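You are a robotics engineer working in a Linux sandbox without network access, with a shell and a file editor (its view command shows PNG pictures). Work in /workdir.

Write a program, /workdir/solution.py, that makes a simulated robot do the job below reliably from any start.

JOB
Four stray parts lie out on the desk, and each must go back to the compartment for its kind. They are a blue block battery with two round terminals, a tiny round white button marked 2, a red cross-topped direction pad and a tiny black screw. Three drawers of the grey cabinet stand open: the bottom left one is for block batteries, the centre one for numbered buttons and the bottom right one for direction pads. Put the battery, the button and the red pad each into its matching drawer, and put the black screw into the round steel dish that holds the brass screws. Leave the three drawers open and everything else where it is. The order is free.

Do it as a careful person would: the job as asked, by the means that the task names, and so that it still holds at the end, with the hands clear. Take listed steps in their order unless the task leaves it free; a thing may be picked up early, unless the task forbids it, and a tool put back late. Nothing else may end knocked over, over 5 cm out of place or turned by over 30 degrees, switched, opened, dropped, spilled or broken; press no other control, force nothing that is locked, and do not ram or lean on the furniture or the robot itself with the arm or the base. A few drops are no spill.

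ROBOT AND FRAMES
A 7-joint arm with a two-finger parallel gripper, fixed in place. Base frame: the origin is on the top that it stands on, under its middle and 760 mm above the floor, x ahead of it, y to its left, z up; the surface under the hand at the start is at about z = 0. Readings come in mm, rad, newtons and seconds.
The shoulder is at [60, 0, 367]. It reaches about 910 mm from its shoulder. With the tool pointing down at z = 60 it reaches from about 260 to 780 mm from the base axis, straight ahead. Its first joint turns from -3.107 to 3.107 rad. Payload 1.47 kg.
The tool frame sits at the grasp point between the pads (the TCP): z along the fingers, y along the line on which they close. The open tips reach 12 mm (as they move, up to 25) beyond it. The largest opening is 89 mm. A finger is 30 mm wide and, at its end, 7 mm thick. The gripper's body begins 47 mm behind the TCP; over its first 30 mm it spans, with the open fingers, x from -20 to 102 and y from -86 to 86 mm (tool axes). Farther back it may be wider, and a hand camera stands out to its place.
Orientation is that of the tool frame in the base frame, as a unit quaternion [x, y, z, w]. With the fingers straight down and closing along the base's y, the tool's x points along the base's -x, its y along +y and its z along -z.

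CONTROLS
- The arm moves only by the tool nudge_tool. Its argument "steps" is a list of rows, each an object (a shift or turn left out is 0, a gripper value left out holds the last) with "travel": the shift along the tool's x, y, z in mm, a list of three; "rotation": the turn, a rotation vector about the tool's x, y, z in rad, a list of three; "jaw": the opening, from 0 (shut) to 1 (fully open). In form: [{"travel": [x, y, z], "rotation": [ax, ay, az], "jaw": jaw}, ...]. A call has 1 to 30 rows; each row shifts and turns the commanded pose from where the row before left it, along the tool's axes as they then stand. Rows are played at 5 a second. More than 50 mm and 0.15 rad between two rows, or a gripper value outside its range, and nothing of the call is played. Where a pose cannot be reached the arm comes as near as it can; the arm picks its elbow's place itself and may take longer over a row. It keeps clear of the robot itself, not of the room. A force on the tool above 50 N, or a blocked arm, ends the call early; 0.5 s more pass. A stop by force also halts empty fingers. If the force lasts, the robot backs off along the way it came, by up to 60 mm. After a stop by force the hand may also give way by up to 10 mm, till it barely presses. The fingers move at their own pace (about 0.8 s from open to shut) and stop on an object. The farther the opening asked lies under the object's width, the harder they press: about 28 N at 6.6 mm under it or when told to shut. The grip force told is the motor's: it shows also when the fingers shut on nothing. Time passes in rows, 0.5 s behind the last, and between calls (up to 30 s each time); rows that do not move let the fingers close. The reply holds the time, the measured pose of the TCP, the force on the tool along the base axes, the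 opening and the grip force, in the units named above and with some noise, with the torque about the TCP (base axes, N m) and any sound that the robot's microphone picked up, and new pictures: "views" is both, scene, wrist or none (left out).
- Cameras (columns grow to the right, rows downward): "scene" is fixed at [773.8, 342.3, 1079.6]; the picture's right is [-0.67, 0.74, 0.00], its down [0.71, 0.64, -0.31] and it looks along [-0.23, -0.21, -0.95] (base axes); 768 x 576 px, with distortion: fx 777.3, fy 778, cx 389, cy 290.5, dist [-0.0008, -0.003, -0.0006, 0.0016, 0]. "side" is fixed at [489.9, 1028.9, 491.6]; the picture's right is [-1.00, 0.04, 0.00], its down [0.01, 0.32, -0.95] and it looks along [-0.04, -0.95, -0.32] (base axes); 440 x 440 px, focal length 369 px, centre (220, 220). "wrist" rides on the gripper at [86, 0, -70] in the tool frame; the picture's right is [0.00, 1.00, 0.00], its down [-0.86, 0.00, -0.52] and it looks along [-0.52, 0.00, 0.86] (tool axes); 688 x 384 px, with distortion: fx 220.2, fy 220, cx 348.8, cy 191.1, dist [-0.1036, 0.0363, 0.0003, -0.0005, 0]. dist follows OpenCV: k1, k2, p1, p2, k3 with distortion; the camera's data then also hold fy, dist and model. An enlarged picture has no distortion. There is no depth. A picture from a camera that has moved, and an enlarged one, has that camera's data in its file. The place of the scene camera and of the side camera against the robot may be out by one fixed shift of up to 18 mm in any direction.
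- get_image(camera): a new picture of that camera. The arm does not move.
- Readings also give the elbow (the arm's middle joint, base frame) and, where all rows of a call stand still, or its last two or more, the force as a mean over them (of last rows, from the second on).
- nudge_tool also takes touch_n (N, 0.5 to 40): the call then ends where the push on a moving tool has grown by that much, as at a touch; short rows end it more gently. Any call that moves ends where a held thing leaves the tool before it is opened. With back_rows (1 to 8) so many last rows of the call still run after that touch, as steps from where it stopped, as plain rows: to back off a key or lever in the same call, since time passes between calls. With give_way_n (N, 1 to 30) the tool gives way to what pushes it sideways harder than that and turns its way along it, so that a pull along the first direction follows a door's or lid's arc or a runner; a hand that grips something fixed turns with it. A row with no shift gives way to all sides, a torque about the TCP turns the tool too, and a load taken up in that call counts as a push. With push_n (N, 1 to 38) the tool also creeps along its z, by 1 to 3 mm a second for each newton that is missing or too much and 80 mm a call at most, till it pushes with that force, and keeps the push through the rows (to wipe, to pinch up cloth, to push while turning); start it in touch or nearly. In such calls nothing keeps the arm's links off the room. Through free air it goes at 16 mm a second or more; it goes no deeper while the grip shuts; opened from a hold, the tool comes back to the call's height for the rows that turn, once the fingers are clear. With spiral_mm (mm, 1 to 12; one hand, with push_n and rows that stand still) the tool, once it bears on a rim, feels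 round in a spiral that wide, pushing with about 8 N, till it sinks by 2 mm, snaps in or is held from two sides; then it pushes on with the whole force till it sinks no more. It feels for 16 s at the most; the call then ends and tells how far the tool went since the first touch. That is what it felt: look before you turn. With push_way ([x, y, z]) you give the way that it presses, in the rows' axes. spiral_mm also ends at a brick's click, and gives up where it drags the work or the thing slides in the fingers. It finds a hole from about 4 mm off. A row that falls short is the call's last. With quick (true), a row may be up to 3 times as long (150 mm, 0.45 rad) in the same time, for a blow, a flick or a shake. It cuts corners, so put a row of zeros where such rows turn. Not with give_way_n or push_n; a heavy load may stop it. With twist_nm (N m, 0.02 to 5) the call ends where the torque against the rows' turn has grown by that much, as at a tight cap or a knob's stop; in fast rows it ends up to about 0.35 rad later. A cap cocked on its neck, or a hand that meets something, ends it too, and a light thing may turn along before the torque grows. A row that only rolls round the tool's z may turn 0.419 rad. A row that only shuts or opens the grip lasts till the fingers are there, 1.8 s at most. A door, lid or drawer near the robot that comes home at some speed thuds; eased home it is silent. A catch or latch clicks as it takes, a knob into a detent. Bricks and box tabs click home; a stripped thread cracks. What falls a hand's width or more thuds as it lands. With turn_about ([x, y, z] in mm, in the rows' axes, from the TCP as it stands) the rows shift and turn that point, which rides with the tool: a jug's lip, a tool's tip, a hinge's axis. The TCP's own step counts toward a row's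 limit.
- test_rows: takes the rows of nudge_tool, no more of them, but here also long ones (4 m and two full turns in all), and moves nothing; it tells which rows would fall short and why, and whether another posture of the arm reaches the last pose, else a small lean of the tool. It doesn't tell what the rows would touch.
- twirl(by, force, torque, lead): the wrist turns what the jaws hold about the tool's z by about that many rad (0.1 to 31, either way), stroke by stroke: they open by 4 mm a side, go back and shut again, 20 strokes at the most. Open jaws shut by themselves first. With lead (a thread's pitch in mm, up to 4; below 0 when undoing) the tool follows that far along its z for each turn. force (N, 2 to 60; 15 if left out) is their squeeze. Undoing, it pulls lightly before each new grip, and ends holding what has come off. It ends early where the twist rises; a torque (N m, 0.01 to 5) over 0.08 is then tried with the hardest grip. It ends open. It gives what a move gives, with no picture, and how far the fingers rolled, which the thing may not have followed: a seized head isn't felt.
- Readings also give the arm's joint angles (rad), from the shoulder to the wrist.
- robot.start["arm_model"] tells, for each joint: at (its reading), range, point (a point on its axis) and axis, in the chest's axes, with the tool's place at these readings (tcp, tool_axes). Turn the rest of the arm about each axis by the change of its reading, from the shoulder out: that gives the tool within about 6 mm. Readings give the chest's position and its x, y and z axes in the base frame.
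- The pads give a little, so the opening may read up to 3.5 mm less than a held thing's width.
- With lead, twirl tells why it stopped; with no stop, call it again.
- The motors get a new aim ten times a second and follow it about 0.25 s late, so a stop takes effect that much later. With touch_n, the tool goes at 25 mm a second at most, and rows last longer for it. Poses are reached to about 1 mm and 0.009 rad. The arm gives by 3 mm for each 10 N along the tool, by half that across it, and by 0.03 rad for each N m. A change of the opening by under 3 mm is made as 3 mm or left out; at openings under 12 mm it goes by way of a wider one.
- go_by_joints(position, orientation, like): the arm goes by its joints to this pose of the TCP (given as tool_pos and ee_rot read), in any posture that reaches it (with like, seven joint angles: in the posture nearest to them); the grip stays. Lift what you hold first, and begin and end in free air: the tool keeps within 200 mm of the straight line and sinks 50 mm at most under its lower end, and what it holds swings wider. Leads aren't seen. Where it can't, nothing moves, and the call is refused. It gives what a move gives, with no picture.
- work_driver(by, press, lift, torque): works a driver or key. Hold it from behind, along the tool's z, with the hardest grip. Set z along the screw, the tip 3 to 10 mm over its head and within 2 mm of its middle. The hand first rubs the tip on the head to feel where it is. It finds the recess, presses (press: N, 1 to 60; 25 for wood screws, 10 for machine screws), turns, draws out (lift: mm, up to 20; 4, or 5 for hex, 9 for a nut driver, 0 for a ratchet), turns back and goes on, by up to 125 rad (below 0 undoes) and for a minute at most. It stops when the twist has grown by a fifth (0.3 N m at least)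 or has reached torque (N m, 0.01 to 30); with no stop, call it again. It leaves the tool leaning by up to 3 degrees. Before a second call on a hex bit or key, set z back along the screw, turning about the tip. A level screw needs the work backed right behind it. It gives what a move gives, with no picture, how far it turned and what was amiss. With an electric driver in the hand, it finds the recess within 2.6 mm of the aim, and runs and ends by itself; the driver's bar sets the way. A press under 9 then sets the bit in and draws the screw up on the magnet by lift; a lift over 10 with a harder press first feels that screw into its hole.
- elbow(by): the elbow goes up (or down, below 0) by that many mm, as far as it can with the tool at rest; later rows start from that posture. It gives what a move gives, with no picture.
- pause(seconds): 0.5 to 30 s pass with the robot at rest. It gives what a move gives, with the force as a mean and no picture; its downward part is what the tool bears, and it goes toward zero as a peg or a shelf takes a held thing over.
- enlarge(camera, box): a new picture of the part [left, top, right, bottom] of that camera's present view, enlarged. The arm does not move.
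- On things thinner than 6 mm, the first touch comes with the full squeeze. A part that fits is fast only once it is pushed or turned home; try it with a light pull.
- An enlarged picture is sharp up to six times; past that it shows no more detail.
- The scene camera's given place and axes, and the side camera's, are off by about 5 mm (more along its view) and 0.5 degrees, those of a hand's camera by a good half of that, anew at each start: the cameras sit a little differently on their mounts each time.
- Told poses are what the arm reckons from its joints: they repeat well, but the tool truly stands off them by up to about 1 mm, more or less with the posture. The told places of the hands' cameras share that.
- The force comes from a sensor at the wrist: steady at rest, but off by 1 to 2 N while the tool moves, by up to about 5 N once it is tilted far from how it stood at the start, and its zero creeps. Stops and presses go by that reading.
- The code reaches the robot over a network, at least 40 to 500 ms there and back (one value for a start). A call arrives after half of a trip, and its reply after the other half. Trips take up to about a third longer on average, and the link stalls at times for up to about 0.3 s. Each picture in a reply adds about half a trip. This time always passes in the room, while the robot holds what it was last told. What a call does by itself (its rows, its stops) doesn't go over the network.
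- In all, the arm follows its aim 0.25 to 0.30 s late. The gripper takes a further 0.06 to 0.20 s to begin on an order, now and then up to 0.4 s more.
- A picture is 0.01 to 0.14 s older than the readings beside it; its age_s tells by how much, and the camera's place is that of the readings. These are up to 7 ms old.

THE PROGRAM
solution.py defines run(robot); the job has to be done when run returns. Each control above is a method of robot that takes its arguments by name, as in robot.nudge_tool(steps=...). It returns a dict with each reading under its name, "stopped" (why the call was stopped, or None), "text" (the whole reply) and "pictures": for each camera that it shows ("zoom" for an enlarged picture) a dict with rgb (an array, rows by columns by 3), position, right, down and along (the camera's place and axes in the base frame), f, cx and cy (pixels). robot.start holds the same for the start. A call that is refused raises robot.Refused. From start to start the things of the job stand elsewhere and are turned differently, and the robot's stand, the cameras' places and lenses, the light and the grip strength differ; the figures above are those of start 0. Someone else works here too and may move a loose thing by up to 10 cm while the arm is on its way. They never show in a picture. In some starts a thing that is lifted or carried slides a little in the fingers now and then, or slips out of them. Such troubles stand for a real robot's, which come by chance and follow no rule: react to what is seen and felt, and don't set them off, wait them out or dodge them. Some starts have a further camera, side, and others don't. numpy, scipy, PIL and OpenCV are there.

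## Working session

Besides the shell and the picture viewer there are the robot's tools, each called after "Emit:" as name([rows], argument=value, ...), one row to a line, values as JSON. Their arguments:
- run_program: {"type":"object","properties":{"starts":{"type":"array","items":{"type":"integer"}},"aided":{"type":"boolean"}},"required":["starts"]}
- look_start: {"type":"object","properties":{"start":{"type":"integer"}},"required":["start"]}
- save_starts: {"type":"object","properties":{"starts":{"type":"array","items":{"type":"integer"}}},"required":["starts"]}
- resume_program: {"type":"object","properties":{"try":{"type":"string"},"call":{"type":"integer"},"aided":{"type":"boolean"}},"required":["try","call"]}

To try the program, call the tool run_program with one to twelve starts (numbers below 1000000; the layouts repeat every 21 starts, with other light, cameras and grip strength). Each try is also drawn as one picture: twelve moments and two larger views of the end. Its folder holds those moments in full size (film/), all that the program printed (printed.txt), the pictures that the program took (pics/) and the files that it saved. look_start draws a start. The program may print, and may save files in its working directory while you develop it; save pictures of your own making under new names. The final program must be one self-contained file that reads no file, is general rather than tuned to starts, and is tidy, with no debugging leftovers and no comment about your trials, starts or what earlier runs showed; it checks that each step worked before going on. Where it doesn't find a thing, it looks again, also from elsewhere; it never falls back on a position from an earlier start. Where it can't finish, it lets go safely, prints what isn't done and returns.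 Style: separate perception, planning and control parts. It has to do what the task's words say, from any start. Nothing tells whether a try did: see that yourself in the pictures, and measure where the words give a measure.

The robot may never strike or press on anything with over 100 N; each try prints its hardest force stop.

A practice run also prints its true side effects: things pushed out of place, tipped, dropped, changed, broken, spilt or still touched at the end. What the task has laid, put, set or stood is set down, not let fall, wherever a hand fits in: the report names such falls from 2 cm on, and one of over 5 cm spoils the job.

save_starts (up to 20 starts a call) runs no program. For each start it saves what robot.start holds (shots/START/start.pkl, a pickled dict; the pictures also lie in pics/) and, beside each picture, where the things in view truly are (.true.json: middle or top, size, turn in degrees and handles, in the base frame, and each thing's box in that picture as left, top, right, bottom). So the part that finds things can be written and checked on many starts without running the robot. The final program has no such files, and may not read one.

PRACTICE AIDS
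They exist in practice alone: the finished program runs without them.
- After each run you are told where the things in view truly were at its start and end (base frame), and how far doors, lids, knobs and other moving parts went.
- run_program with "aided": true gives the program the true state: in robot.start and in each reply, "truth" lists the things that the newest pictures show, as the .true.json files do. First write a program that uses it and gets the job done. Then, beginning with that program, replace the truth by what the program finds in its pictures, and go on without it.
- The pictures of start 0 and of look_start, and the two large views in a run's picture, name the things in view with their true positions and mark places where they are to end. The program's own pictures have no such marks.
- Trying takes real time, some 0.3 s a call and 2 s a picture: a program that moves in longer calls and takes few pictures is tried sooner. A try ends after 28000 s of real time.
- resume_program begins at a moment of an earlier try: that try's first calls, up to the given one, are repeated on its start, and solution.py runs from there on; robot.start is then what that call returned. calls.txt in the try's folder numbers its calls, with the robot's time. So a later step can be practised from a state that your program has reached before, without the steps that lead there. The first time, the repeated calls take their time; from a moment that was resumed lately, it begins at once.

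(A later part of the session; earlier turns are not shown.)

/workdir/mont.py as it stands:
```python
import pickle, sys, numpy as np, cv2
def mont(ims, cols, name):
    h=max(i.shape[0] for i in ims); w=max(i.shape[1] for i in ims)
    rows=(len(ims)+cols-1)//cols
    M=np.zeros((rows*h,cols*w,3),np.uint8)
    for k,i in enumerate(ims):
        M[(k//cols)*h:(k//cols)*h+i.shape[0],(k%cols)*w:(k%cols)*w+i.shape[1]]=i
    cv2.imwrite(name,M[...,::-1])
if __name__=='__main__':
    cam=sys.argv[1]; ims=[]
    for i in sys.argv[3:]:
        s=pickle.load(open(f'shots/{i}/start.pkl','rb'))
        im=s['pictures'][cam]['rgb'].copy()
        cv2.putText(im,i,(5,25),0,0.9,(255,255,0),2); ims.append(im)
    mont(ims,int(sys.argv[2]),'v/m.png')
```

```bash
cd /workdir && cat src/c_planning.py
```

```text
# ======================================================================================================
# Planning
# ======================================================================================================

# Clearances kept in free travel, in the order of Room.gaps: furniture, desk, loose things, reach.
EMPTY_MARGINS = np.array([20.0, 70.0, 20.0, 0.0])
LOADED_MARGINS = np.array([16.0, 26.0, 9.0, 0.0])
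HOVER = 65.0
LONGEST_FALL = 38.0


def box_gap(positions, axes, own, others):
    """Least separation of boxes on posed frames from axis-aligned boxes; below zero where they overlap."""
    own_axes = axes.transpose(0, 2, 1)
    crossed = np.cross(own_axes[:, :, None], np.eye(3)).reshape(-1, 9, 3) + 1e-6
    normals = unit(np.concatenate([np.broadcast_to(np.eye(3), axes.shape), own_axes, crossed], axis=1))
    own_middle = (normals @ positions[:, :, None] + normals @ axes @ own.mean(1).T).astype(np.float32)
    own_reach = (np.abs(normals @ axes) @ (own[:, 1] - own[:, 0]).T / 2).astype(np.float32)
    gaps = []
    for low, high in others:
        middle, reach = (normals @ (low + high) / 2).astype(np.float32), np.abs(normals) @ (high - low) / 2
        apart = np.abs(own_middle - middle[..., None]) - own_reach - reach.astype(np.float32)[..., None]
        gaps.append(apart.max(1).min(1))
    return np.min(gaps, axis=0)


def evolve(cost, low, high, samples=2000, seeds=16, rounds=20):
    """Minimise a cost within bounds from many starting points; gives the ends reached, the best first."""
    random, low, high = np.random.default_rng(0), np.array(low, float), np.array(high, float)
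    values = random.uniform(low, high, (samples, len(low)))
    costs = cost(values)
    keep = np.argsort(costs)[:seeds]
    values, costs, each = values[keep], costs[keep], np.arange(seeds)
    for spread in np.geomspace(0.12, 0.006, rounds):
        trials = np.clip(values[:, None] + spread * (high - low) * random.normal(size=(seeds, 16, len(low))), low, high)
        trial_costs = cost(trials.reshape(-1, len(low))).reshape(seeds, -1)
        best = trial_costs.argmin(1)
        better = trial_costs[each, best] < costs
        values[better], costs[better] = trials[each, best][better], trial_costs[each, best][better]
    order = np.argsort(costs)
    return values[order], costs[order]


def shortfall(values, wanted):
    return np.maximum(wanted - values, 0.0)


def distinct(items, stance_of):
    """Items in their order, without those whose stance is much like an earlier one."""
    kept = []
    for item in items:
        differences = [stance_of(item) - stance_of(other) for other in kept]
        if all(np.linalg.norm(d[:3]) + 100 * np.abs(wrap(d[3:])).sum() > 25 for d in differences):
            kept.append(item)
    return kept


@dataclass
class Load:
    """A held part: its size, and its centre and axes in the tool frame (one set, or one for each stance)."""
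    size: tuple
    centre: np.ndarray
    axes: np.ndarray

    def posed(self, stances):
        axes = attitude(stances)
        return stances[..., :3] + (axes @ self.centre[..., None])[..., 0], axes @ self.axes


@dataclass
class Grasp:
    """A way to take a part. It is `square` when the pads meet the part's faces without turning it."""
    part: Part
    stance: np.ndarray
    width: float
    load: Load
    square: bool
    cost: float = 0.0

    @property
    def opening(self):
        spare = {"screw": 10.0, "button": 14.0}.get(self.part.kind, 16.0)
        return self.width + spare + (0.0 if self.square else 10.0)

    @property
    def release_opening(self):
        return max(self.width + 7.0, 13.0)

    @property
    def hover(self):
        return shifted(self.stance, -HOVER * attitude(self.stance)[:, 2])


@dataclass
class Release:
    """Where to let go of a part: at `stance` it is `fall` over the floor, and the hand has room to `sink`."""
    grasp: Grasp
    stance: np.ndarray
    fall: float
    sink: float
    cost: float


@dataclass
class Route:
    """Stances joined by straight legs: out of where the hand is, then across to the way in at the goal."""
    way_out: np.ndarray
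    way_in: np.ndarray

    @property
    def stances(self):
        return np.vstack([self.way_out, self.way_in])


@lru_cache
def hand_shape(opening):
    boxes = hand_boxes(opening)
    return boxes, np.concatenate([box_edge_points(boxes[:2], 6.0), box_edge_points(boxes[2:], 45.0)])


@dataclass
class Room:
    """All that the hand has to keep clear of. The drawer `hollow` may be entered."""
    arm: ArmModel
    cabinet: Cabinet
    clutter: tuple = ()
    hollow: tuple = None
    handle_held: bool = False

    def gaps(self, stances, opening, load=None):
        """For each stance the clearance from furniture, desk and loose things, and the slack in reach."""
        cabinet = self.cabinet
        furniture = np.concatenate([cabinet.boxes(self.hollow, not self.handle_held), cabinet.keep_out()])
        bodies = [(stances[:, :3], attitude(stances), *hand_shape(round(opening)))]
        if load is not None:
            block = np.array([[-0.5], [0.5]])[None] * load.size
            bodies.append((*load.posed(stances), block, box_edge_points(block, 6.0)))
        gaps = np.full((len(stances), 4), 200.0)
        for positions, axes, boxes, outline in bodies:
            points = positions[:, None] + outline @ axes.transpose(0, 2, 1)
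            fixed = np.minimum(box_gap(positions, axes, boxes, STAND),
                               box_gap(cabinet.to_local(positions), cabinet.axes.T @ axes, boxes, furniture))
            gaps[:, :2] = np.minimum(gaps[:, :2], np.c_[fixed, points[..., 2].min(1)])
            low = gaps[:, 1] < 150
            for clutter in self.clutter:
                gaps[low, 2] = np.minimum(gaps[low, 2], clutter.gap(points[low]).min(1))
        gaps[:, 3] = self.arm.slack(stances)
        return gaps

    def least_gaps(self, starts, ends, opening, load=None, count=12):
        """The least clearances on straight legs between stances."""
        stances = np.linspace(starts, ends, count + 1, axis=1)[:, 1:]
        return self.gaps(stances.reshape(-1, 6), opening, load).reshape(len(starts), count, 4).min(1)


def plan_looks(room, lens, here, targets, eye, opening, leeway=40.0):
    """Stances that show the targets to the hand's camera from near the place `eye`, the best first."""
    cabinet, hand = room.cabinet, hand_boxes(opening)[:13] + np.array([[-4.0], [4.0]])
    walls = cabinet.boxes(room.hollow) + np.array([[1.0], [-1.0]])

    def stances(values):
        return shifted(values, -attitude(values) @ lens.position)

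    def cost(values):
        poses = stances(values)
        in_tool = (targets - poses[:, None, :3]) @ attitude(poses)
        in_camera = (in_tool - lens.position) @ lens.axes
        beyond = np.abs(in_camera[..., :2]) / np.maximum(in_camera[..., 2:], 20.0) - (1.2, 0.72)
        hidden = (sight_blocked(lens.position, in_tool, hand)
                  | sight_blocked(cabinet.to_local(values[:, None, :3]), cabinet.to_local(targets), walls))
        unsafe = shortfall(room.gaps(poses, opening), EMPTY_MARGINS + (8, 8, 8, 15)) @ (6, 6, 2, 5)
        return (unsafe + 150 * hidden.mean(1) + 400 * np.maximum(beyond, 0).sum(-1).mean(1)
                + 20 * (np.linalg.norm(values[:, :3] - eye, axis=1) / leeway) ** 2 + 20 * np.abs(values[:, 4])
                + 8 * np.abs(values[:, 5]) + 3 * np.abs(wrap(values[:, 3] - here[3])))

    reach = np.array([120.0, 120.0, 120.0, np.pi, 0.5, 0.9])
    middle = np.r_[eye, here[3], 0.0, 0.0]
    poses = stances(evolve(cost, middle - reach, middle + reach, samples=1200, seeds=10, rounds=14)[0])
    safe = (room.gaps(poses, opening) > (12, 40, -50, 0)).all(1)
    return distinct(poses[safe], lambda stance: stance)


def make_grasp(part, azimuth, tilt):
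    """The grasp that lays the pads on the upper part of a part, with the tool turned and tilted so."""
    turn = 0.0 if part.is_round else wrap(azimuth - part.yaw)
    quarters = round(turn / (np.pi / 2))
    width = part.size[1 - quarters % 2]
    stance = np.array([0.0, 0.0, 0.0, azimuth, 0.0, tilt])
    axes = attitude(stance)
    pad = np.array([(x, 0.0, fingertip(width) - z) for x in np.linspace(-15.5, 15.5, 17) for z in range(30)]) @ axes.T
    bite = min(part.size[2] - TIP_HEIGHT[part.kind], 19.0)
    lowest = pad[:, 2].min()
    stance[:2] = part.centre[:2] - pad[pad[:, 2] < lowest + bite].mean(0)[:2]
    stance[2] = part.floor + part.size[2] - bite - lowest
    load = Load(part.size, (part.centre - stance[:3]) @ axes, axes.T @ yaw_matrix(azimuth - quarters * np.pi / 2))
    return Grasp(part, stance, width, load, abs(turn - quarters * np.pi / 2) < 0.2)


def plan_grasps(room, part, here):
    """The grasps of a part that keep clear of the furniture, the best first."""
    azimuths = part.yaw + np.radians(np.arange(0, 360, 15))
    if part.kind == "screw":
        azimuths = part.yaw + np.radians([0, 180, 10, 190, -10, 170])
    tilts = np.radians(np.arange(-50, 81, 5) if part.kind == "battery" else [0, -10, 10, -20, 20, -35, 35])
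    by_opening = {}
    for azimuth, tilt in product(azimuths, tilts):
        grasp = make_grasp(part, azimuth, tilt)
        by_opening.setdefault(grasp.opening, []).append(grasp)
    feasible = []
    for opening, grasps in by_opening.items():
        stances = np.array([grasp.stance for grasp in grasps])
        gaps = room.least_gaps(np.array([grasp.hover for grasp in grasps]), stances, opening, count=5)
        askew = 0.0 if part.is_round else np.abs(wrap(4 * (stances[:, 3] - part.yaw))) / 4
        costs = (shortfall(gaps, (9, 0, 6, 25)) @ (3, 0, 2, 0.3) + 60 * askew + 0.5 * np.abs(wrap(stances[:, 3] - here[3]))
                 + (4 if part.kind == "battery" else 60) * np.abs(stances[:, 5]))
        feasible += [replace(grasp, cost=cost) for grasp, cost, gap in zip(grasps, costs, gaps)
                     if gap[0] > 2 and gap[1] > -0.5 and gap[3] > 2]
    return sorted(feasible, key=lambda grasp: grasp.cost)


def plan_releases(room, place, grasps):
    """Ways to set a part down in a place with one of its grasps, the best first.

    A battery is set down squarely on a face, which may be the next one round the closing line;
    the flat parts may lean a little and then settle by themselves.
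    """
    room = replace(room, hollow=place.drawer, clutter=(place.contents,))
    releases = []
    for width in {grasp.width for grasp in grasps}:
        best_by_tilt = {round(grasp.stance[5], 2): grasp for grasp in grasps[::-1] if grasp.width == width}
        part = grasps[0].part
        quarters = (0, -1, 1) if part.kind == "battery" and part.size[2] < max(part.size) else (0,)
        holds = sorted(((tilt + quarter * np.pi / 2, grasp, abs(quarter)) for tilt, grasp in best_by_tilt.items()
                        for quarter in quarters if abs(tilt + quarter * np.pi / 2) < 1.45), key=lambda hold: hold[0])
        releases += search_releases(room, place, holds)
    return distinct(sorted(releases, key=lambda release: release.cost), lambda release: release.stance)


def search_releases(room, place, holds):
    """Optimise where to let go, over holds of one width given as (tilt when level, grasp, quarter turns)."""
    level_tilts, grasps, turned = zip(*holds)
    centres, axes = (np.array([getattr(grasp.load, name) for grasp in grasps]) for name in ("centre", "axes"))
    hold_costs = np.array([grasp.cost for grasp in grasps]) + 5 * np.array(turned)
    size, opening, floor = grasps[0].part.size, grasps[0].release_opening, place.centre[2]
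    tips = box_corners(hand_boxes(grasps[0].width)[:2]).reshape(-1, 3)
    lean = 0.07 if grasps[0].part.kind == "battery" else 0.7

    def posed(values):
        hold = values[:, 6].astype(int)
        load = Load(size, centres[hold], axes[hold])
        stances = np.c_[np.zeros((len(values), 3)), values[:, 3:5], values[:, 5] + np.take(level_tilts, hold)]
        middle, turn = load.posed(stances)
        bottom = middle[:, 2] - np.abs(turn[:, 2]) @ size / 2
        lowest = np.minimum(bottom, (attitude(stances)[:, 2] @ tips.T).min(1))
        stances[:, :2] = (place.spot(values[:, :2]) - middle)[:, :2]
        stances[:, 2] = floor + values[:, 2] - lowest
        return stances, load, values[:, 2] + bottom - lowest

    def cost(values):
        stances, load, fall = posed(values)
        gaps = room.gaps(stances, opening, load)
        return (shortfall(gaps, (6, 0, 4, 2)) @ (3, 0, 2.5, 2) + 0.08 * shortfall(gaps[:, 3], 30)
                + 0.6 * fall + 0.5 * np.maximum(fall - 16, 0) + 8 * np.abs(values[:, 4:6]).sum(1)
                + hold_costs[values[:, 6].astype(int)] + np.linalg.norm(values[:, :2] / place.half, axis=1))

    values, costs = evolve(cost, [*-place.half, 0, -np.pi, -lean, -lean, 0],
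                           [*place.half, LONGEST_FALL, np.pi, lean, lean, len(holds) - 1e-6], 4000, 24, 26)
    stances, _, falls = posed(values)
    releases = []
    for stance, fall, value, total in zip(stances, falls, values, costs):
        grasp, depths = grasps[int(value[6])], np.arange(0.0, value[2] + 4)
        gaps = room.gaps(shifted(np.tile(stance, (len(depths), 1)), -depths[:, None] * UP), opening, grasp.load)
        clear = np.logical_and.accumulate((gaps[:, 0] > 2) & (gaps[:, 2] > 1) & (gaps[:, 3] > 0))
        if clear[0] and fall <= LONGEST_FALL:
            releases.append(Release(grasp, stance, fall, depths[clear][-1], total))
    return releases


def leg_costs(starts, ends, load):
    """Length of straight legs; a load makes the high ones dear, for it should never have far to fall."""
    change = ends - starts
    lengths = np.linalg.norm(change[..., :3], axis=-1) + 100 * np.abs(change[..., 3:]).sum(-1)
    if load is not None:
        lengths = lengths * (1 + np.maximum((starts + ends)[..., 2] / 2 - 50, 0) / 30)
    return lengths + 15 * (lengths > 0)


def escapes(room, stance, opening, load, margins):
    """Ways from a stance out to free air, as an array of four stances each, and their costs."""
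    back, outward = -attitude(stance)[:, 2], room.cabinet.outward
    radial = unit((stance[:3] - room.arm.shoulder) * [1, 1, 0])
    stages = ([0 * UP, 35 * back, 80 * back, 55 * outward + 12 * UP, 120 * outward + 15 * UP,
               *(55 * UP + 12 * heading(room.cabinet.yaw + np.arange(6) * np.pi / 3))],
              [rise * UP for rise in (0, 12, 22, 32, 45, 60, 80, 120, 170, 240)],
              [away * outward for away in (0, 50, 100, 160, 240)] + [70 * radial, -70 * radial])
    least = np.minimum(room.gaps(stance[None], opening, load)[0] - (1, 0.5, 2, 1), (3, margins[1], 1, 0))
    ways, costs = stance[None, None], np.zeros(1)
    for shifts in stages:
        ways = np.array([np.vstack([way, shifted(way[-1], shift)]) for way in ways for shift in shifts])
        gaps = room.least_gaps(ways[:, -2], ways[:, -1], opening, load, 10)
        costs = (np.repeat(costs, len(shifts)) + leg_costs(ways[:, -2], ways[:, -1], load)
                 + shortfall(gaps, margins) @ (25, 0, 15, 0))
        fit = (gaps >= least).all(1)
        ways, costs = ways[fit], costs[fit]
    order = np.argsort(costs)
    order = order[(room.gaps(ways[order, -1], opening, load) >= margins).all(1)]
    _, first = np.unique(ways[order, -1, :3] // 25, axis=0, return_index=True)
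    keep = order[np.sort(first)][:60]
    return ways[keep], costs[keep]


def plan_routes(room, start, goal, opening, load=None):
    """Routes between two stances, the best first."""
    margins = EMPTY_MARGINS if load is None else LOADED_MARGINS
    goal = np.r_[goal[:3], start[3] + wrap(goal[3] - start[3]), goal[4:]]
    (outs, out_costs), (ins, in_costs) = (escapes(room, end, opening, load, margins) for end in (start, goal))
    other_way = np.array([0, 0, 0, -2 * np.pi * np.sign(goal[3] - start[3]), 0, 0])
    options = np.array(list(product(range(len(outs)), range(len(ins)), (0, 1), (0, 1, 2))), int).reshape(-1, 4)
    first, last = outs[options[:, 0], -1], ins[options[:, 1], -1] + options[:, 2:3] * other_way
    middle = (first + last) / 2
    radii = [np.linalg.norm(stances[:, :2] - room.arm.shoulder[:2], axis=1) for stances in (first, last, middle)]
    bulge = np.choose(options[:, 3], [0.0, (radii[0] + radii[1]) / 2 - radii[2] + 30, -90.0])
    middle[:, :2] += bulge[:, None] * unit(middle[:, :2] - room.arm.shoulder[:2])
    costs = (out_costs[options[:, 0]] + in_costs[options[:, 1]] + 20 * (options[:, 3] > 0)
             + leg_costs(first, middle, load) + leg_costs(middle, last, load))
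    order = np.argsort(costs)
    for batch in np.split(order, [10, 60, *range(200, 5000, 200)])[:-1]:
        for starts, ends in ((first, middle), (middle, last)):
            if len(batch):
                batch = batch[crossable(room, starts[batch], ends[batch], opening, load, margins)]
        for index in batch:
            leaving, entering, spin, bend = options[index]
            way_out = np.vstack([outs[leaving], middle[index]]) if bend else outs[leaving]
            yield Route(without_repeats(way_out), without_repeats(ins[entering, ::-1] + spin * other_way))


def without_repeats(stances):
    return stances[np.r_[True, np.diff(stances, axis=0).any(1)]]


def crossable(room, starts, ends, opening, load, margins):
    """Which legs keep the margins, and never take a load over a drawer that is not its own."""
    fit = (room.least_gaps(starts, ends, opening, load, 10) >= margins).all(1)
    if load is not None:
        x, y, _ = np.moveaxis(room.cabinet.to_local(load.posed(np.linspace(starts, ends, 12).reshape(-1, 6))[0]), -1, 0)
        for drawer in set(DRAWER_OF.values()) - {room.hollow}:
            over = (x < room.cabinet.front(drawer) + 12) & (np.abs(y - drawer[0] * DRAWER_PITCH) < DRAWER_HALF)
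            fit &= ~over.reshape(12, -1).any(0)
    return fit
```

```bash
cd /workdir && cat src/d_control.py src/e_job.py
```

```text
# ======================================================================================================
# Control
# ======================================================================================================

# Longest row in mm: in free travel, with a part in the fingers, in tight places, and feeling for a surface.
BRISK, GENTLE, CAUTIOUS, CREEPING = 42.0, 24.0, 6.0, 1.0
MM_PER_RAD = 300.0
ROWS_PER_CALL = 30


class Hand:
    """The arm with its gripper and camera. The azimuth in `stance` counts on past a full turn."""

    def __init__(self, robot):
        self.robot = robot
        self.stance, self.held_width = np.zeros(6), None
        self.note(robot.start, 0.0)
        self.first_picture = robot.start["pictures"]["wrist"]
        camera, axes = View(self.first_picture), attitude(self.stance)
        self.lens = Lens((camera.position - self.stance[:3]) @ axes, axes.T @ camera.axes)
        self.mount_error = np.zeros(3)

    def note(self, reply, azimuth):
        self.stance = to_stance(reply["tool_pos"], Rotation.from_quat(reply["ee_rot"]).as_matrix())
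        self.stance[3] = azimuth + wrap(self.stance[3] - azimuth)
        self.opening, self.grip_force = reply["width"], reply["gripper_force"]

    def rows(self, stances):
        """Rows that lead from the present stance through the given ones."""
        stances = np.vstack([self.stance, stances])
        axes = attitude(stances)
        travels = (np.diff(stances[:, :3], axis=0)[:, None] @ axes[:-1])[:, 0]
        turns = Rotation.from_matrix(axes[:-1].transpose(0, 2, 1) @ axes[1:]).as_rotvec()
        return [{"travel": travel.tolist(), "rotation": turn.tolist()} for travel, turn in zip(travels, turns)]

    def aligned(self, stances):
        """Stances shifted by whole turns so that the first of them continues the present azimuth."""
        stances = np.array(stances, float, ndmin=2)
        stances[:, 3] += 2 * np.pi * round((self.stance[3] - stances[0, 3]) / (2 * np.pi))
        return stances

    def can_follow(self, *paths):
        """Whether the arm reaches every stance along paths that follow on from one another."""
        stances = [self.stance]
        for path in paths:
            path = np.array(path, float, ndmin=2)
            path[:, 3] += 2 * np.pi * round((stances[-1][3] - path[0, 3]) / (2 * np.pi))
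            for goal in path:
                stances += list(np.linspace(stances[-1], goal, int(np.ceil(leg_size(stances[-1], goal) / 330 - 0.01)) + 1)[1:])
        try:
            return len(stances) == 1 or not self.robot.test_rows(steps=self.rows(stances[1:])).get("would fall short")
        except self.robot.Refused:
            return False

    def move(self, goal, pace=BRISK, touch=None, **options):
        """Go straight to a stance; with `touch` (N), stop at a contact and tell whether there was one."""
        if touch is not None:
            options["touch_n"] = touch
        origin, size = self.stance, leg_size(self.stance, goal)
        if size < 0.8:
            return False
        rows_needed = size / pace * (1.0 if touch else np.pi / 2)
        calls = int(np.ceil(rows_needed / (ROWS_PER_CALL - 2)))
        for end in np.linspace(origin, goal, calls + 1)[1:]:
            shares = np.linspace(0, 1, int(rows_needed / calls) + (2 if touch else 4))[1:, None]
            shares = shares if touch else (1 - np.cos(np.pi * shares)) / 2
            reply = self.robot.nudge_tool(steps=self.rows(self.stance + shares * (end - self.stance)), **options)
            self.note(reply, end[3])
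            self.check_hold(reply)
            if reply["stopped"] and touch and "force" in reply["stopped"]:
                return True
            if reply["stopped"] or leg_size(self.stance, end) > 12:
                raise Trouble(f"the arm did not get where it was sent ({reply['stopped']})")
        return False

    def check_hold(self, reply):
        if self.held_width is None:
            return
        if "left the tool" in (reply["stopped"] or "") or self.opening < max(0.45 * self.held_width, 1.0):
            self.held_width = None
            raise Dropped("the part slipped out of the fingers")

    def follow(self, stances, pace=BRISK):
        """Go along a path that begins where the hand is."""
        for goal in self.aligned(stances)[1:]:
            self.move(goal, pace)

    def jump(self, stance, joints):
        """Go to a stance by the joints, in the posture nearest to the given one."""
        reply = self.robot.go_by_joints(position=stance[:3].tolist(), like=list(joints),
                                        orientation=Rotation.from_matrix(attitude(stance)).as_quat().tolist())
        self.note(reply, stance[3])
        if reply["stopped"]:
            raise Trouble(f"the arm did not get where it was sent ({reply['stopped']})")

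    def open(self, opening):
        self.held_width = None
        if abs(opening - self.opening) > 1.5 or self.grip_force > 5:
            self.note(self.robot.nudge_tool(steps=[{"jaw": min(opening / MAX_OPENING, 1.0)}]), self.stance[3])

    def grip(self, width):
        """Shut the fingers, and make sure that they stopped on something about this wide."""
        self.note(self.robot.nudge_tool(steps=[{"jaw": 0.0}]), self.stance[3])
        if not max(width - 5.0, 1.8) < self.opening < width + 4.0:
            raise Trouble(f"the fingers closed to {self.opening:.1f} mm instead of {width:.0f} mm")
        self.held_width = self.opening

    def look(self, points=None):
        """An enlarged picture from the hand's camera that frames the given points, or all that it sees."""
        axes = attitude(self.stance)
        camera_axes = dict(zip(("right", "down", "along"), (axes @ self.lens.axes).T))
        whole = View({**self.first_picture, **camera_axes, "position": self.stance[:3] + axes @ self.lens.position})
        middle, half = whole.size / 2, whole.size / 2
        if points is not None:
            pixels = np.clip(whole.project(points), 0, whole.size)
            half = half * np.clip((np.ptp(pixels, axis=0) / whole.size).max(), 1 / 6, 1.0)
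            middle = np.clip((pixels.min(0) + pixels.max(0)) / 2, half, whole.size - half)
        frame = np.clip(np.r_[middle - half, middle + half], 0, np.tile(whole.size, 2))
        view = View(self.robot.enlarge(camera="wrist", box=frame.tolist())["pictures"]["zoom"], None, self.mount_error)
        axes = view.axes @ self.lens.axes.T
        view.tool = (view.told_position - axes @ self.lens.position, axes, self.opening)
        return view

    def look_at_fingers(self):
        tips = hand_boxes(self.opening)[:4] + np.array([[-6.0], [6.0]])
        return self.look(box_corners(tips[:2]).reshape(-1, 3) @ attitude(self.stance).T + self.stance[:3])


def leg_size(start, goal):
    """Length of a leg in mm, or its turn in the same measure if that is more."""
    return max(np.linalg.norm(goal[:3] - start[:3]), MM_PER_RAD * np.abs(goal[3:] - start[3:]).sum())

# ======================================================================================================
# The job
# ======================================================================================================

# Patches of the desk to look over, as (x, y) in the cabinet's frame: where work goes on, then all around.
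NEAR_PATCHES = [(390, -70), (180, -70), (170, 170), (170, 410), (390, 410), (390, 170)]
FAR_PATCHES = [(380, 640), (150, 640), (0, 330), (280, 290), (280, 50), (540, 50), (290, -200), (60, -270)]
PATCH_HALF = (125.0, 140.0)
ATTEMPTS = 5


def square(centre, half, height=0.0):
    """Corners and middle of a level square, optionally also at a height above it."""
    offsets = np.r_[CORNER_SIGNS * [half, half, 0.5] + [0, 0, 0.5], [[0, 0, 0]]]
    return np.unique(centre + offsets * [1, 1, height], axis=0)


class Job:
    def __init__(self, robot):
        self.robot, self.hand, self.arm = robot, Hand(robot), ArmModel(robot.start)
        self.cabinet = self.wood = self.desk = None
        self.cabinet_views, self.calibrated = [], False
        self.sightings = {kind: [] for kind in PART_SIZE}
        self.dish_sightings = []
        self.left = list(PART_SIZE)

    # ---- Getting about -------------------------------------------------------------------------------

    def room(self, target=None, without=(), hollow=None):
        """The room as it is known now; the part `target` and the discs `without` do not count as obstacles."""
        if self.desk is None:
            return Room(self.arm, self.cabinet)
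        others = [self.sightings[kind][0] for kind in self.left
                  if self.sightings[kind] and (target is None or kind != target.kind)]
        if target is not None:
            without = [*without, (target.centre, target.radius + 5 + target.size[2] / 6)]
        return Room(self.arm, self.cabinet, (self.desk.clutter(others, without),), hollow)

    def travel(self, goals, room, load=None):
        """Go to the first of some stances that the arm can get to."""
        for goal in goals[:5]:
            for route in islice(plan_routes(room, self.hand.stance, goal, self.hand.opening, load), 3):
                if self.hand.can_follow(route.stances):
                    return self.hand.follow(route.stances, BRISK if load is None else GENTLE)
        raise Trouble("no clear way leads there")

    def look_at(self, targets, eye, leeway=40.0, hollow=None, load=None, frame=None):
        """Bring the camera to where it sees the targets from near `eye`, and take a picture of them or of `frame`."""
        room = self.room(hollow=hollow)
        self.travel(plan_looks(room, self.hand.lens, self.hand.stance, targets, eye, self.hand.opening, leeway), room, load)
        return self.look(targets if frame is None else frame)

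    def look(self, targets):
        view = self.hand.look(targets)
        if self.desk is not None:
            self.desk.add(view)
        return view

    def face(self, bearing):
        """Look out in a direction from close by the robot, where nothing else can stand."""
        shoulder = self.arm.shoulder * [1, 1, 0]
        offset = self.hand.stance[:3] - shoulder
        present = np.arctan2(offset[1], offset[0])
        if self.hand.stance[2] > 340 and np.hypot(*offset[:2]) > 330:
            self.hand.move(np.r_[shoulder + 310 * heading(present) + self.hand.stance[2] * UP, self.hand.stance[3:]])
        for angle in np.linspace(present, bearing, int(abs(bearing - present) / 1.0) + 2)[1:]:
            stance = np.r_[shoulder + 385 * heading(angle) + 310 * UP, angle + np.pi + 0.4, 0.0, -0.55]
            self.hand.jump(stance, [angle, -0.7, 0.0, 2.3, 0.0, 0.6, 2.7])

    # ---- Finding things ------------------------------------------------------------------------------

    def find_cabinet(self):
        """Turn to where the first pictures suggest the cabinet is, and on round until it shows."""
        guess, _ = guess_cabinet([View(picture) for picture in self.robot.start["pictures"].values()], cell=6.0)
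        likely = np.arctan2(guess.origin[1], guess.origin[0])
        bearings = np.clip(wrap(likely + np.array([0.0, 0.9, -0.9, 1.8, -1.8, 2.7, -2.7, 0.45, -0.45])), -2.7, 2.7)
        for bearing in [bearings[0], *sorted(bearings[1:], key=abs)]:
            self.face(bearing)
            guess, _ = guess_cabinet([self.hand.look()], cell=5.0)
            view = self.hand.look(guess.to_base(box_corners(box((-45, 95), (-190, 190), (0, 200)))))
            guess, labels = guess_cabinet([view], guess.origin, 320.0, 2.0, guess.yaw + np.radians(np.arange(-9, 10)))
            cabinet, edges = fit_cabinet([view], guess, (9.0, 6.0, 4.0, 3.0))
            if labels > 3.0 and edges > 0.5:
                self.cabinet, self.wood = cabinet, measure_wood([view, self.hand.look()], cabinet)
                self.desk = DeskMap(cabinet, self.wood)
                return
        raise Trouble("the cabinet was not found")

    def calibrate(self):
        """Measure how the camera sits on the hand, once its fingers show against a bright ground."""
        if not self.calibrated:
            error, share = measure_mount_error([self.hand.look_at_fingers()])
            if share > 0.8:
                self.hand.mount_error[:], self.calibrated = error, True

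    def refit_cabinet(self, view):
        self.cabinet_views.append(view)
        cabinet, edges = fit_cabinet(self.cabinet_views, self.cabinet)
        if edges < 0.4:
            raise Trouble("the open drawers do not show where they were expected")
        self.cabinet = cabinet

    def note_sightings(self, view, near=None):
        """Keep, the likeliest first, whatever in a picture may be one of the stray parts or the dish."""
        for kind in self.left:
            known = sorted(find_parts(view, kind, self.wood, self.cabinet, near) + self.sightings[kind],
                           key=lambda part: -part.quality)
            self.sightings[kind] = [part for rank, part in enumerate(known)
                                    if all(np.linalg.norm(part.centre - other.centre) > 20 for other in known[:rank])]
        if "screw" in self.left:
            self.dish_sightings = sorted(guess_dishes(view, self.wood, self.cabinet) + self.dish_sightings,
                                         key=lambda sighting: -sighting[0])

    def look_over(self, patch, height=380.0, load=None):
        corners = self.cabinet.to_base(np.r_[patch, 0.0] + np.unique(CORNER_SIGNS * [*PATCH_HALF, 0], axis=0))
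        middle = corners.mean(0)
        view = self.look_at(np.r_[corners, [middle]], middle + height * UP, 70.0, load=load)
        self.calibrate()
        self.note_sightings(view, middle)

    def look_at_front(self):
        """A low view of the drawers, which also shows the nook under the centre one."""
        targets = self.cabinet.to_base([(75, y, z) for y in (-175, 175) for z in (0, 80)]
                                       + [(75, 0, 155), (-20, 0, 0), (-20, 0, 45), (140, 0, 0)])
        view = self.look_at(targets, self.cabinet.to_base([300, 0, 175]))
        self.refit_cabinet(view)
        self.note_sightings(view, self.cabinet.to_base([50, 0, 0]))

    def searches(self, last_seen):
        """Look for things in ever more places, giving the caller a turn after each picture."""
        yield
        patches = NEAR_PATCHES + ["front"] + FAR_PATCHES
        if last_seen is not None:
            x, y, _ = self.cabinet.to_local(last_seen)
            nearest_first = sorted(NEAR_PATCHES, key=lambda patch: np.hypot(patch[0] - x, patch[1] - y))
            patches = [(max(x, 150), y)] + ["front"] * bool(x < 220) + nearest_first + ["front"] + FAR_PATCHES
        for patch in patches:
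            try:
                self.look_at_front() if patch == "front" else self.look_over(patch, 330.0)
            except Dropped:
                raise
            except Trouble as trouble:
                print(f"could not look everywhere: {trouble}")
            yield

    def inspect(self, sighting):
        """Look closely at a sighting, or around it if nothing lies there; gives the part or None."""
        for _ in range(2):
            x, y, _ = self.cabinet.to_local(sighting.centre)
            in_nook = x < DRAWER_FRONT + 30 and abs(y) < DRAWER_PITCH - DRAWER_HALF
            eye = self.cabinet.to_base([230, y / 2, 150]) if in_nook else sighting.centre + 190 * UP
            targets = square(sighting.centre * [1, 1, 0], sighting.radius, sighting.size[2])
            frame = square(sighting.centre * [1, 1, 0], 25 + 1.5 * sighting.radius, sighting.size[2])
            found = self.best_match(self.look_at(targets, eye, frame=frame), sighting)
            if found is not None:
                return found
            sighting = self.best_match(self.look(square(sighting.centre, 125.0)), sighting, 0.25)
            if sighting is None:
                return None
        return None

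    def best_match(self, view, expected, least_quality=0.45):
        parts = find_parts(view, expected.kind, self.wood, self.cabinet, expected.centre)
        return parts[0] if parts and parts[0].quality > least_quality else None

    def locate(self, kind, last_seen):
        """The stray part of a kind, freshly measured from close by."""
        refuted = []
        for _ in self.searches(last_seen):
            while self.sightings[kind]:
                sighting = self.sightings[kind][0]
                if all(np.linalg.norm(sighting.centre - spot) > 12 for spot in refuted):
                    part = self.inspect(sighting)
                    if part is not None:
                        self.sightings[kind][0] = part
                        return part
                    refuted.append(sighting.centre)
                self.sightings[kind].pop(0)
        raise Trouble("it was not found")

    def examine_drawer(self, kind):
        """Look into a part's drawer; gives it as a receptacle."""
        drawer = DRAWER_OF[kind]
        low, high = self.cabinet.inside(drawer)
        corners = box_corners(np.array([low + [20, 8, 0], high - [8, 8, 0]]))
        targets = self.cabinet.to_base(corners[corners[:, 2] < low[2] + 1])
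        eye = self.cabinet.to_base([30, (low[1] + high[1]) / 2, low[2] + 250])
        frame = self.cabinet.to_base(box_corners(np.array([low - [0, 12, 0], high + [26, 12, 0]])))
        view = self.look_at(targets, eye, hollow=drawer, frame=frame)
        self.refit_cabinet(view)
        return drawer_receptacle(view, self.cabinet, kind, self.hand.stance, frame)

    def examine_dish(self, load=None):
        """Find the dish and look into it; gives it as a receptacle."""
        refuted, last_seen = [], self.dish_sightings[0][1] if self.dish_sightings else None
        for _ in self.searches(last_seen) if load is None else [None]:
            while self.dish_sightings:
                _, guess = self.dish_sightings.pop(0)
                if all(np.linalg.norm(guess - spot) > 25 for spot in refuted):
                    frame = square(guess, DISH_RADIUS + 18)
                    view = self.look_at(square(guess, DISH_FLOOR_RADIUS), guess + 210 * UP, load=load, frame=frame)
                    centre = fit_dish(view, guess)
                    if centre is not None:
                        self.dish_sightings.insert(0, (np.inf, centre))
                        return dish_receptacle(view, centre, self.hand.stance, frame)
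                    refuted.append(guess)
                    self.dish_sightings[:0] = guess_dishes(self.look(square(guess, 160.0)), self.wood, self.cabinet)[:1]
        raise Trouble("the dish was not found")

    # ---- Handling parts ------------------------------------------------------------------------------

    def carrying_room(self, part, place):
        without = [] if place.drawer else [(place.centre, DISH_RADIUS + 12)]
        room = self.room(part, without, place.drawer)
        return replace(room, clutter=(*room.clutter, place.contents))

    def plan_transfer(self, part, place):
        """A release, the route to hover over its grasp and the route that carries the part, all in reach."""
        grasps = plan_grasps(self.room(part), part, self.hand.stance)
        if not grasps:
            raise Trouble("the hand does not fit round it")
        room, carrying_room = self.room(), self.carrying_room(part, place)
        for release in plan_releases(room, place, grasps)[:8]:
            grasp = release.grasp
            carries = list(islice(plan_routes(carrying_room, grasp.stance, release.stance, grasp.release_opening, grasp.load), 2))
            if carries:
                for approach in islice(plan_routes(room, self.hand.stance, grasp.hover, grasp.opening), 2):
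                    for carry in carries:
                        if self.hand.can_follow(approach.stances, carry.stances):
                            return release, approach, carry
        raise Trouble("no way was found to carry it")

    def still_there(self, part):
        """From the hover: the shift of the part since it was measured, or None if it has been moved."""
        view = self.look(square(part.centre * [1, 1, 0], 18 + 1.5 * part.radius, part.size[2]))
        seen = self.best_match(view, part)
        if seen is None:
            return np.zeros(3) if view.sees(part.corners(), self.cabinet).mean() < 0.6 else None
        self.sightings[part.kind][0] = seen
        turned = 0.0 if part.is_round else abs(wrap(2 * (seen.yaw - part.yaw))) / 2
        shift = seen.centre - part.centre
        return shift if np.linalg.norm(shift) < 4.5 and turned < 0.25 and seen.size == part.size else None

    def close_in(self, grasp, shift):
        """From the hover, feel the way down to a part and grip it; a screw is taken with the tips on the desk."""
        hand, on_desk = self.hand, TIP_HEIGHT[grasp.part.kind] == 0
        goal = hand.aligned(shifted(grasp.stance, shift))[0]
        hover, along = hand.stance, attitude(goal)[:, 2]
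        try:
            if hand.move(shifted(goal, -7 * along), CAUTIOUS, touch=4.0):
                raise Trouble("the fingers met something on the way down")
            touched = hand.move(shifted(goal, 3.0 * on_desk * along), CREEPING, touch=2.5)
            if (touched and hand.stance[2] > goal[2] + 2.5) or (on_desk and not touched):
                raise Trouble("the fingers did not get down beside it")
            hand.grip(grasp.width)
        except Trouble:
            if hand.grip_force > 5:
                hand.open(grasp.opening)
            hand.move(hover, GENTLE)
            raise

    def pick_up(self, kind, place, last_seen):
        """Find a part, plan its transfer and take it; gives the release and the route to it."""
        for _ in range(4):
            part = self.locate(kind, last_seen)
            release, approach, carry = self.plan_transfer(part, place)
            self.hand.open(release.grasp.opening)
            self.hand.follow(approach.stances)
            shift = self.still_there(part)
            if shift is not None:
                self.close_in(release.grasp, shift)
                return release, carry
            last_seen = part.centre
        raise Trouble("it never lay where it had just been seen")

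    def carry(self, release, route, place):
        """Take the held part along a route and set it down; if that fails, bring it back to where it lay."""
        hand, grasp = self.hand, release.grasp
        stances = hand.aligned(route.stances)
        way_out, way_in = np.split(stances, [len(route.way_out)])
        way_out[:, :3] += hand.stance[:3] - way_out[0, :3]
        trail = [hand.stance]
        try:
            for goal in (*way_out[1:], way_in[0]):
                hand.move(goal, GENTLE)
                trail.append(goal)
            if place.drawer is None and not self.dish_in_place(place):
                raise Trouble("the dish has been moved")
            for goal in way_in[1:]:
                if hand.move(goal, CAUTIOUS, touch=5.0):
                    if np.linalg.norm(hand.stance[:3] - way_in[-1, :3]) + release.fall > LONGEST_FALL + 4:
                        raise Trouble("the hand met something on the way in")
                    break
                trail.append(goal)
            else:
                hand.move(shifted(way_in[-1], -release.sink * UP), CREEPING, touch=2.5)
        except Dropped:
            raise
        except Trouble:
            for goal in trail[:0:-1]:
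                hand.move(goal, GENTLE)
            self.set_back(grasp, trail[0])
            raise
        hand.open(grasp.release_opening)
        for goal in way_in[::-1]:
            hand.move(goal, GENTLE)

    def set_back(self, grasp, stance):
        self.hand.move(shifted(stance, 8 * UP), GENTLE)
        self.hand.move(shifted(stance, -2 * UP), CREEPING, touch=2.5)
        self.hand.open(grasp.opening)
        self.hand.move(shifted(stance, -HOVER * attitude(stance)[:, 2]), GENTLE)

    def dish_in_place(self, place):
        centre = fit_dish(self.look(square(place.centre, DISH_RADIUS + 18)), place.centre)
        return centre is not None and np.linalg.norm((centre - place.centre)[:2]) < 6

    def has_arrived(self, kind, place):
        """Look into a receptacle again from the same stance, for something that was not there before."""
        self.hand.open(MAX_OPENING)
        self.travel([place.look_stance], self.room(hollow=place.drawer))
        return newcomer_area(place, self.look(place.frame)) > 0.25 * PART_SIZE[kind][0] * PART_SIZE[kind][1]

    def put_away(self, kind):
        last_seen = None
        for _ in range(ATTEMPTS):
            try:
                self.hand.open(MAX_OPENING)
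                place = self.examine_drawer(kind) if kind in DRAWER_OF else self.examine_dish()
                release, route = self.pick_up(kind, place, last_seen)
                last_seen = release.grasp.part.centre
                try:
                    self.carry(release, route, place)
                except Dropped as trouble:
                    print(f"{kind}: {trouble}")
                    last_seen = release.grasp.load.posed(self.hand.stance)[0]
                self.sightings[kind] = []
                self.rise()
                if self.has_arrived(kind, place):
                    self.left.remove(kind)
                    print(f"{kind}: put away")
                    return
                print(f"{kind}: it does not show in its place")
            except (Trouble, self.robot.Refused) as trouble:
                print(f"{kind}: {trouble}")

    def rise(self):
        """Get out of any tight place, to where the fingers may open."""
        ways, _ = escapes(self.room(), self.hand.stance, self.hand.opening, None, EMPTY_MARGINS + (22, 0, 0, 0))
        if len(ways):
            self.hand.follow(without_repeats(ways[0]), GENTLE)

    def do(self):
        self.find_cabinet()
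        for patch in NEAR_PATCHES:
            self.look_over(patch)
        self.look_at_front()
        for kind in list(self.left):
            self.put_away(kind)


def run(robot):
    job = Job(robot)
    try:
        job.do()
    except (Trouble, robot.Refused) as trouble:
        print(f"stopped: {trouble}")
    print("not done: " + ", ".join(job.left) if job.left else "all four parts are put away")
```

```bash
cd /workdir && cat src/z_debug.py lib.py collect.py; ls; ls runs; cat t8.py
```

```text
# ---------------- debug harness
import pickle, time, sys, traceback
np.set_printoptions(suppress=True, precision=1, linewidth=220)
LOG = []; TRUE = []
def D(*a):
    with open('log.txt', 'a') as f: print(*a, file=f)
_look = Hand.look
def look(self, points=None):
    v = _look(self, points)
    names = [f.name for f in traceback.extract_stack()[-6:-1] if f.name not in ('look', 'look_at', 'w', 'run', '_run')]
    LOG.append(dict(tag=names[-1], view=dict(v.__dict__), stance=self.stance.copy(), cab=JOB.cabinet and (JOB.cabinet.origin, JOB.cabinet.yaw, JOB.cabinet.pushed_in)))
    D('LOOK', len(LOG) - 1, names[-1], 'f %.0f' % v.focal[0], 'eye', (JOB.cabinet.to_local(v.position) if JOB.cabinet else v.position).round(), np.degrees(self.stance[3:]).round())
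    return v
Hand.look = look
def short(r):
    if isinstance(r, Part): return 'Part(%s %s yaw %.0f h %.0f q %.2f)' % (r.kind, r.centre[:2], np.degrees(r.yaw) % 180, r.size[2], r.quality)
    if isinstance(r, Cabinet): return 'Cab(%s %.2f)' % (r.origin[:2], np.degrees(r.yaw))
    if isinstance(r, Release): return 'Rel(w %.0f gtilt %.0f gcost %.0f at %s %s fall %.0f sink %.0f cost %.0f)' % (r.grasp.width, np.degrees(r.grasp.stance[5]), r.grasp.cost, JOB.cabinet.to_local(r.grasp.load.posed(r.stance)[0]).round(), np.degrees(r.stance[3:] - [JOB.cabinet.yaw, 0, 0]).round(), r.fall, r.sink, r.cost)
    if isinstance(r, Route): return 'Route(%s)' % [JOB.cabinet.to_local(s[:3]).round().astype(int).tolist() for s in r.stances]
    if isinstance(r, Receptacle): return 'Place(%s)' % r.centre
    if isinstance(r, (list, tuple)): return '[' + ', '.join(short(x) for x in r[:4]) + ']'
    if isinstance(r, float): return '%.2f' % r
    return str(r)[:80]
def wrapit(owner, name, skip_empty=False):
    f = owner[name] if isinstance(owner, dict) else getattr(owner, name)
    def w(*a, **k):
        t = time.process_time(); r = f(*a, **k)
        if not (skip_empty and not r): D('  ', name, short(r), '%.1fs' % (time.process_time() - t))
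        return r
    if isinstance(owner, dict): owner[name] = w
    else: setattr(owner, name, w)
for n in ('guess_cabinet', 'fit_cabinet', 'measure_mount_error', 'fit_dish', 'newcomer_area', 'measure_wood'): wrapit(globals(), n)
for n in ('find_parts', 'guess_dishes'): wrapit(globals(), n, True)
for n in ('plan_transfer', 'still_there'): wrapit(Job, n)
class Spy:
    def __init__(s, r): s.r = r; s.start = r.start; s.Refused = r.Refused
    def __getattr__(s, n):
        def call(**k):
            try: r = getattr(s.r, n)(**k)
            except s.Refused as e: D('    REFUSED', n, e); raise
            for t in r.get('truth') or []: TRUE.append((len(LOG), t))
            s.n = s.__dict__.get('n', 0) + 1
            if n == 'test_rows':
                if r.get('would fall short'): D('    test_rows', len(k['steps']), str(r['would fall short'])[:300])
            elif n != 'enlarge':
                D('    #%d' % s.n, n[:5], len(k.get('steps', [])), k.get('touch_n', ''), (JOB.cabinet.to_local(r['tool_pos']) if JOB.cabinet else np.array(r['tool_pos'])), 'w', r['width'], 'F', np.array(r['force']), 'q', np.array(r['joint angles']), (r['stopped'] or '')[:90], r.get('sound') or '')
            return r
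        return call
_run = run
_init = Job.__init__
def init(self, robot):
    global JOB
    JOB = self; _init(self, robot)
Job.__init__ = init
_print = print
def print(*a, **k):
    _print(*a, **k)
    if 'file' not in k: D('PRINT', *a)
def run(robot):
    try: _run(Spy(robot))
    except Exception: _print(traceback.format_exc()[-1500:])
    finally:
        pickle.dump(dict(log=LOG, true=TRUE, wood=JOB.wood, mount=JOB.hand.mount_error, cab=JOB.cabinet and (JOB.cabinet.origin, JOB.cabinet.yaw), desk=JOB.desk and JOB.desk.filled), open('L.pkl', 'wb'))
        _print('cpu %.0f' % time.process_time())
import pickle,glob,sys,time,numpy as np,cv2
for f in('a_models','b_perception','c_planning','d_control','e_job'): exec(open(f'/workdir/src/{f}.py').read())
from mont import mont
import truth
np.set_printoptions(suppress=True,precision=2,linewidth=220)
def rundir(n):
    a,_,b=str(n).partition('.');return glob.glob('/workdir/runs/%03d_start%s'%(int(a),b or '*'))[0]
def start_of(n): return int(rundir(n).split('start')[1].split('_')[0])
def load(n):
    L=pickle.load(open(rundir(n)+'/L.pkl','rb'))
    for e in L['log']:
        v=View.__new__(View);v.__dict__.update(e['view']);e['v']=v
    L['start']=start_of(n)
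    d,o,u,_=truth.layout(L['start']%21);L['truth']=d;L['tcab']=Cabinet(np.r_[o,0],np.arctan2(u[1],u[0]))
    return L
def label(im,t):
    im=np.ascontiguousarray(im).copy();cv2.putText(im,str(t),(5,22),0,0.7,(255,255,0),2);return im
if __name__=='__main__':
    L=load(sys.argv[1]);ids=[int(a) for a in sys.argv[2:]]
    mont([label(L['log'][i]['v'].rgb,f"{i} {L['log'][i]['tag']}") for i in ids],2 if len(ids)<9 else 3,'v/m.png')

def do(self):
    self.calibrated = True
    self.note_sightings = lambda *a: None
    self.refit_cabinet = lambda *a: None
    for t in self.robot.start['truth']: TRUE.append((0, t))
    self.find_cabinet()
    def fingers(): self.hand.look_at_fingers()
    for k, patch in enumerate(NEAR_PATCHES):
        self.look_over(patch)
        if k in (1, 2): fingers()
    self.look_at_front()
    def where(name):
        for _, t in TRUE[::-1]:
            p = np.array(t.get('centre', [0, 0, 99]), float)
            if t['name'] == name and p[2] < 26 and (name == 'screw dish' or p[2] != 16): return p, np.radians(t['yaw'])
    def attempt(f, *a):
        try: f(*a)
        except (Trouble, self.robot.Refused) as e: print('skip', f.__name__, e)
    for kind in DRAWER_OF: attempt(self.examine_drawer, kind)
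    def close(kind, c):
        part = Part(kind, np.r_[c[:2], PART_SIZE[kind][2] / 2], 0.0, PART_SIZE[kind])
        self.best_match = lambda *a: part
        self.inspect(part)
    for kind, name in (('battery', 'block battery'), ('button', 'face button'), ('pad', 'red direction pad'), ('screw', 'small screw')):
        w = where(name)
        if w is None: print('no truth', kind); continue
        attempt(close, kind, w[0])
    def dish(c): self.look_at(square(c, DISH_FLOOR_RADIUS), c + 210 * UP, frame=square(c, DISH_RADIUS + 18))
    w = where('screw dish')
    if w is not None: attempt(dish, np.r_[w[0][:2], 24])
    def calib(c):
        b = np.arctan2(c[1], c[0] - 60)
        for az, tilt, d in ((-2.4, 0, 100), (-1.2, .3, 260), (0, 0, 100), (0.1, .5, 260), (1.2, -.2, 120), (2.4, .1, 260)):
            st = np.r_[c[:2], 0, b + az, 0, tilt]; st[:3] -= d * attitude(st)[:, 2]; st[2] = max(st[2], 100)
            try: self.travel([st], self.room())
            except Trouble: continue
            self.hand.look(square(c * [1, 1, 0], 60))
    attempt(calib, self.cabinet.to_base([250, 120, 0]))
Job.do = do
base.py
build.sh
collect.py
expl.py
expl2.py
lib.py
meas.py
meas2.py
mont.py
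mount0.npy
mounts.pkl
pics
runs
shots
solution.py
src
start0
summ.py
t1.py
t2.py
t3.py
t4.py
t5.py
t6.py
t7.py
t8.py
truth.py
v
003_start0
004_start0
005_start0
006_start0
007_start0
008_start2
009_start0
009_start11
009_start12
009_start17
009_start18
009_start4
exec(open('lib.py').read().split("if __name__")[0])
def corrected(v,m):
    w=View.__new__(View);w.__dict__.update(v.__dict__);w.mount_error=m[:3];w.axes=Rotation.from_rotvec(v.tool[1]@m[3:6]/1000).as_matrix()@v.axes;return w
out={}
for n in('9.0','9.4','9.11','9.17','9.18'):
    L=load(n);cab=L['tcab'];V=[e['v'] for e in L['log'] if e['tag']=='calib']
    for v in V: v.mount_error=np.zeros(3)
    r=Raster(cab.to_base([250,120,0]),55,.3);G=r.points(0.)
    def rect(v):
        g=v.sample(v.logs(.8).mean(-1),G,3.);ok=v.sees(G).astype(np.float32);g=cv2.GaussianBlur(g,(0,0),1.2)-cv2.GaussianBlur(g,(0,0),6);return (g*cv2.erode(ok,np.ones((25,25))),ok)
    I=[rect(v) for v in V];obs=[]
    for a in range(len(V)):
      for b in range(a+1,len(V)):
        for y in range(90,290,45):
          for x in range(90,290,45):
            if I[a][1][y-45:y+45,x-45:x+45].min()<1 or I[b][1][y-45:y+45,x-45:x+45].min()<1: continue
            R=cv2.matchTemplate(I[b][0][y-88:y+88,x-88:x+88],I[a][0][y-40:y+40,x-40:x+40],cv2.TM_CCOEFF_NORMED);_,mx,_,loc=cv2.minMaxLoc(R)
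            if mx>.6: obs.append((a,b,V[a].project(G[y,x]),V[b].project(G[y,x]+np.r_[(np.array(loc)-48)*.3,0])))
    A=np.array([o[0] for o in obs]);B=np.array([o[1] for o in obs]);qa=np.array([o[2] for o in obs]);qb=np.array([o[3] for o in obs])
    def res(x):
        W=[corrected(v,x) for v in V];pa=np.zeros((len(A),3));pb=pa.copy()
        for k,w in enumerate(W): pa[A==k]=w.on_level(qa[A==k],x[6]);pb[B==k]=w.on_level(qb[B==k],x[6])
        return np.r_[(pa-pb)[:,:2].ravel(),x[:3]/3,x[3:6]/6,x[6]*3]
    f=least_squares(res,np.zeros(7),loss='soft_l1',f_scale=.7);m=f.x
    F=[e['v'] for e in L['log'] if e['tag']=='look_at_fingers']
    for v in F: v.mount_error=np.zeros(3)
    print(n,len(V),len(obs),'mount',m,'res',np.median(np.abs(f.fun[:-7])).round(2),'| fingers',measure_mount_error(F[:1])[0],'with rot',measure_mount_error([corrected(F[0],np.r_[0,0,0,m[3:6]])])[0],'lens',(F[0].told_position-F[0].tool[0])@F[0].tool[1])
    T=[]
    for e in L['log']:
        if e['tag']=='inspect':
            w=corrected(e['v'],m)
            for k,nm in(('pad','red direction pad'),('button','face button')):
                P=np.array(L['truth'][nm]['centre'],float)
                if np.linalg.norm(w.project(P)-w.size/2)<60:
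                    p=find_parts(w,k,L['wood'],cab,P);T.append((k,p and p[0].centre-P))
    print('    ',T);out[n]=m
pickle.dump(out,open('mounts.pkl','wb'))
```

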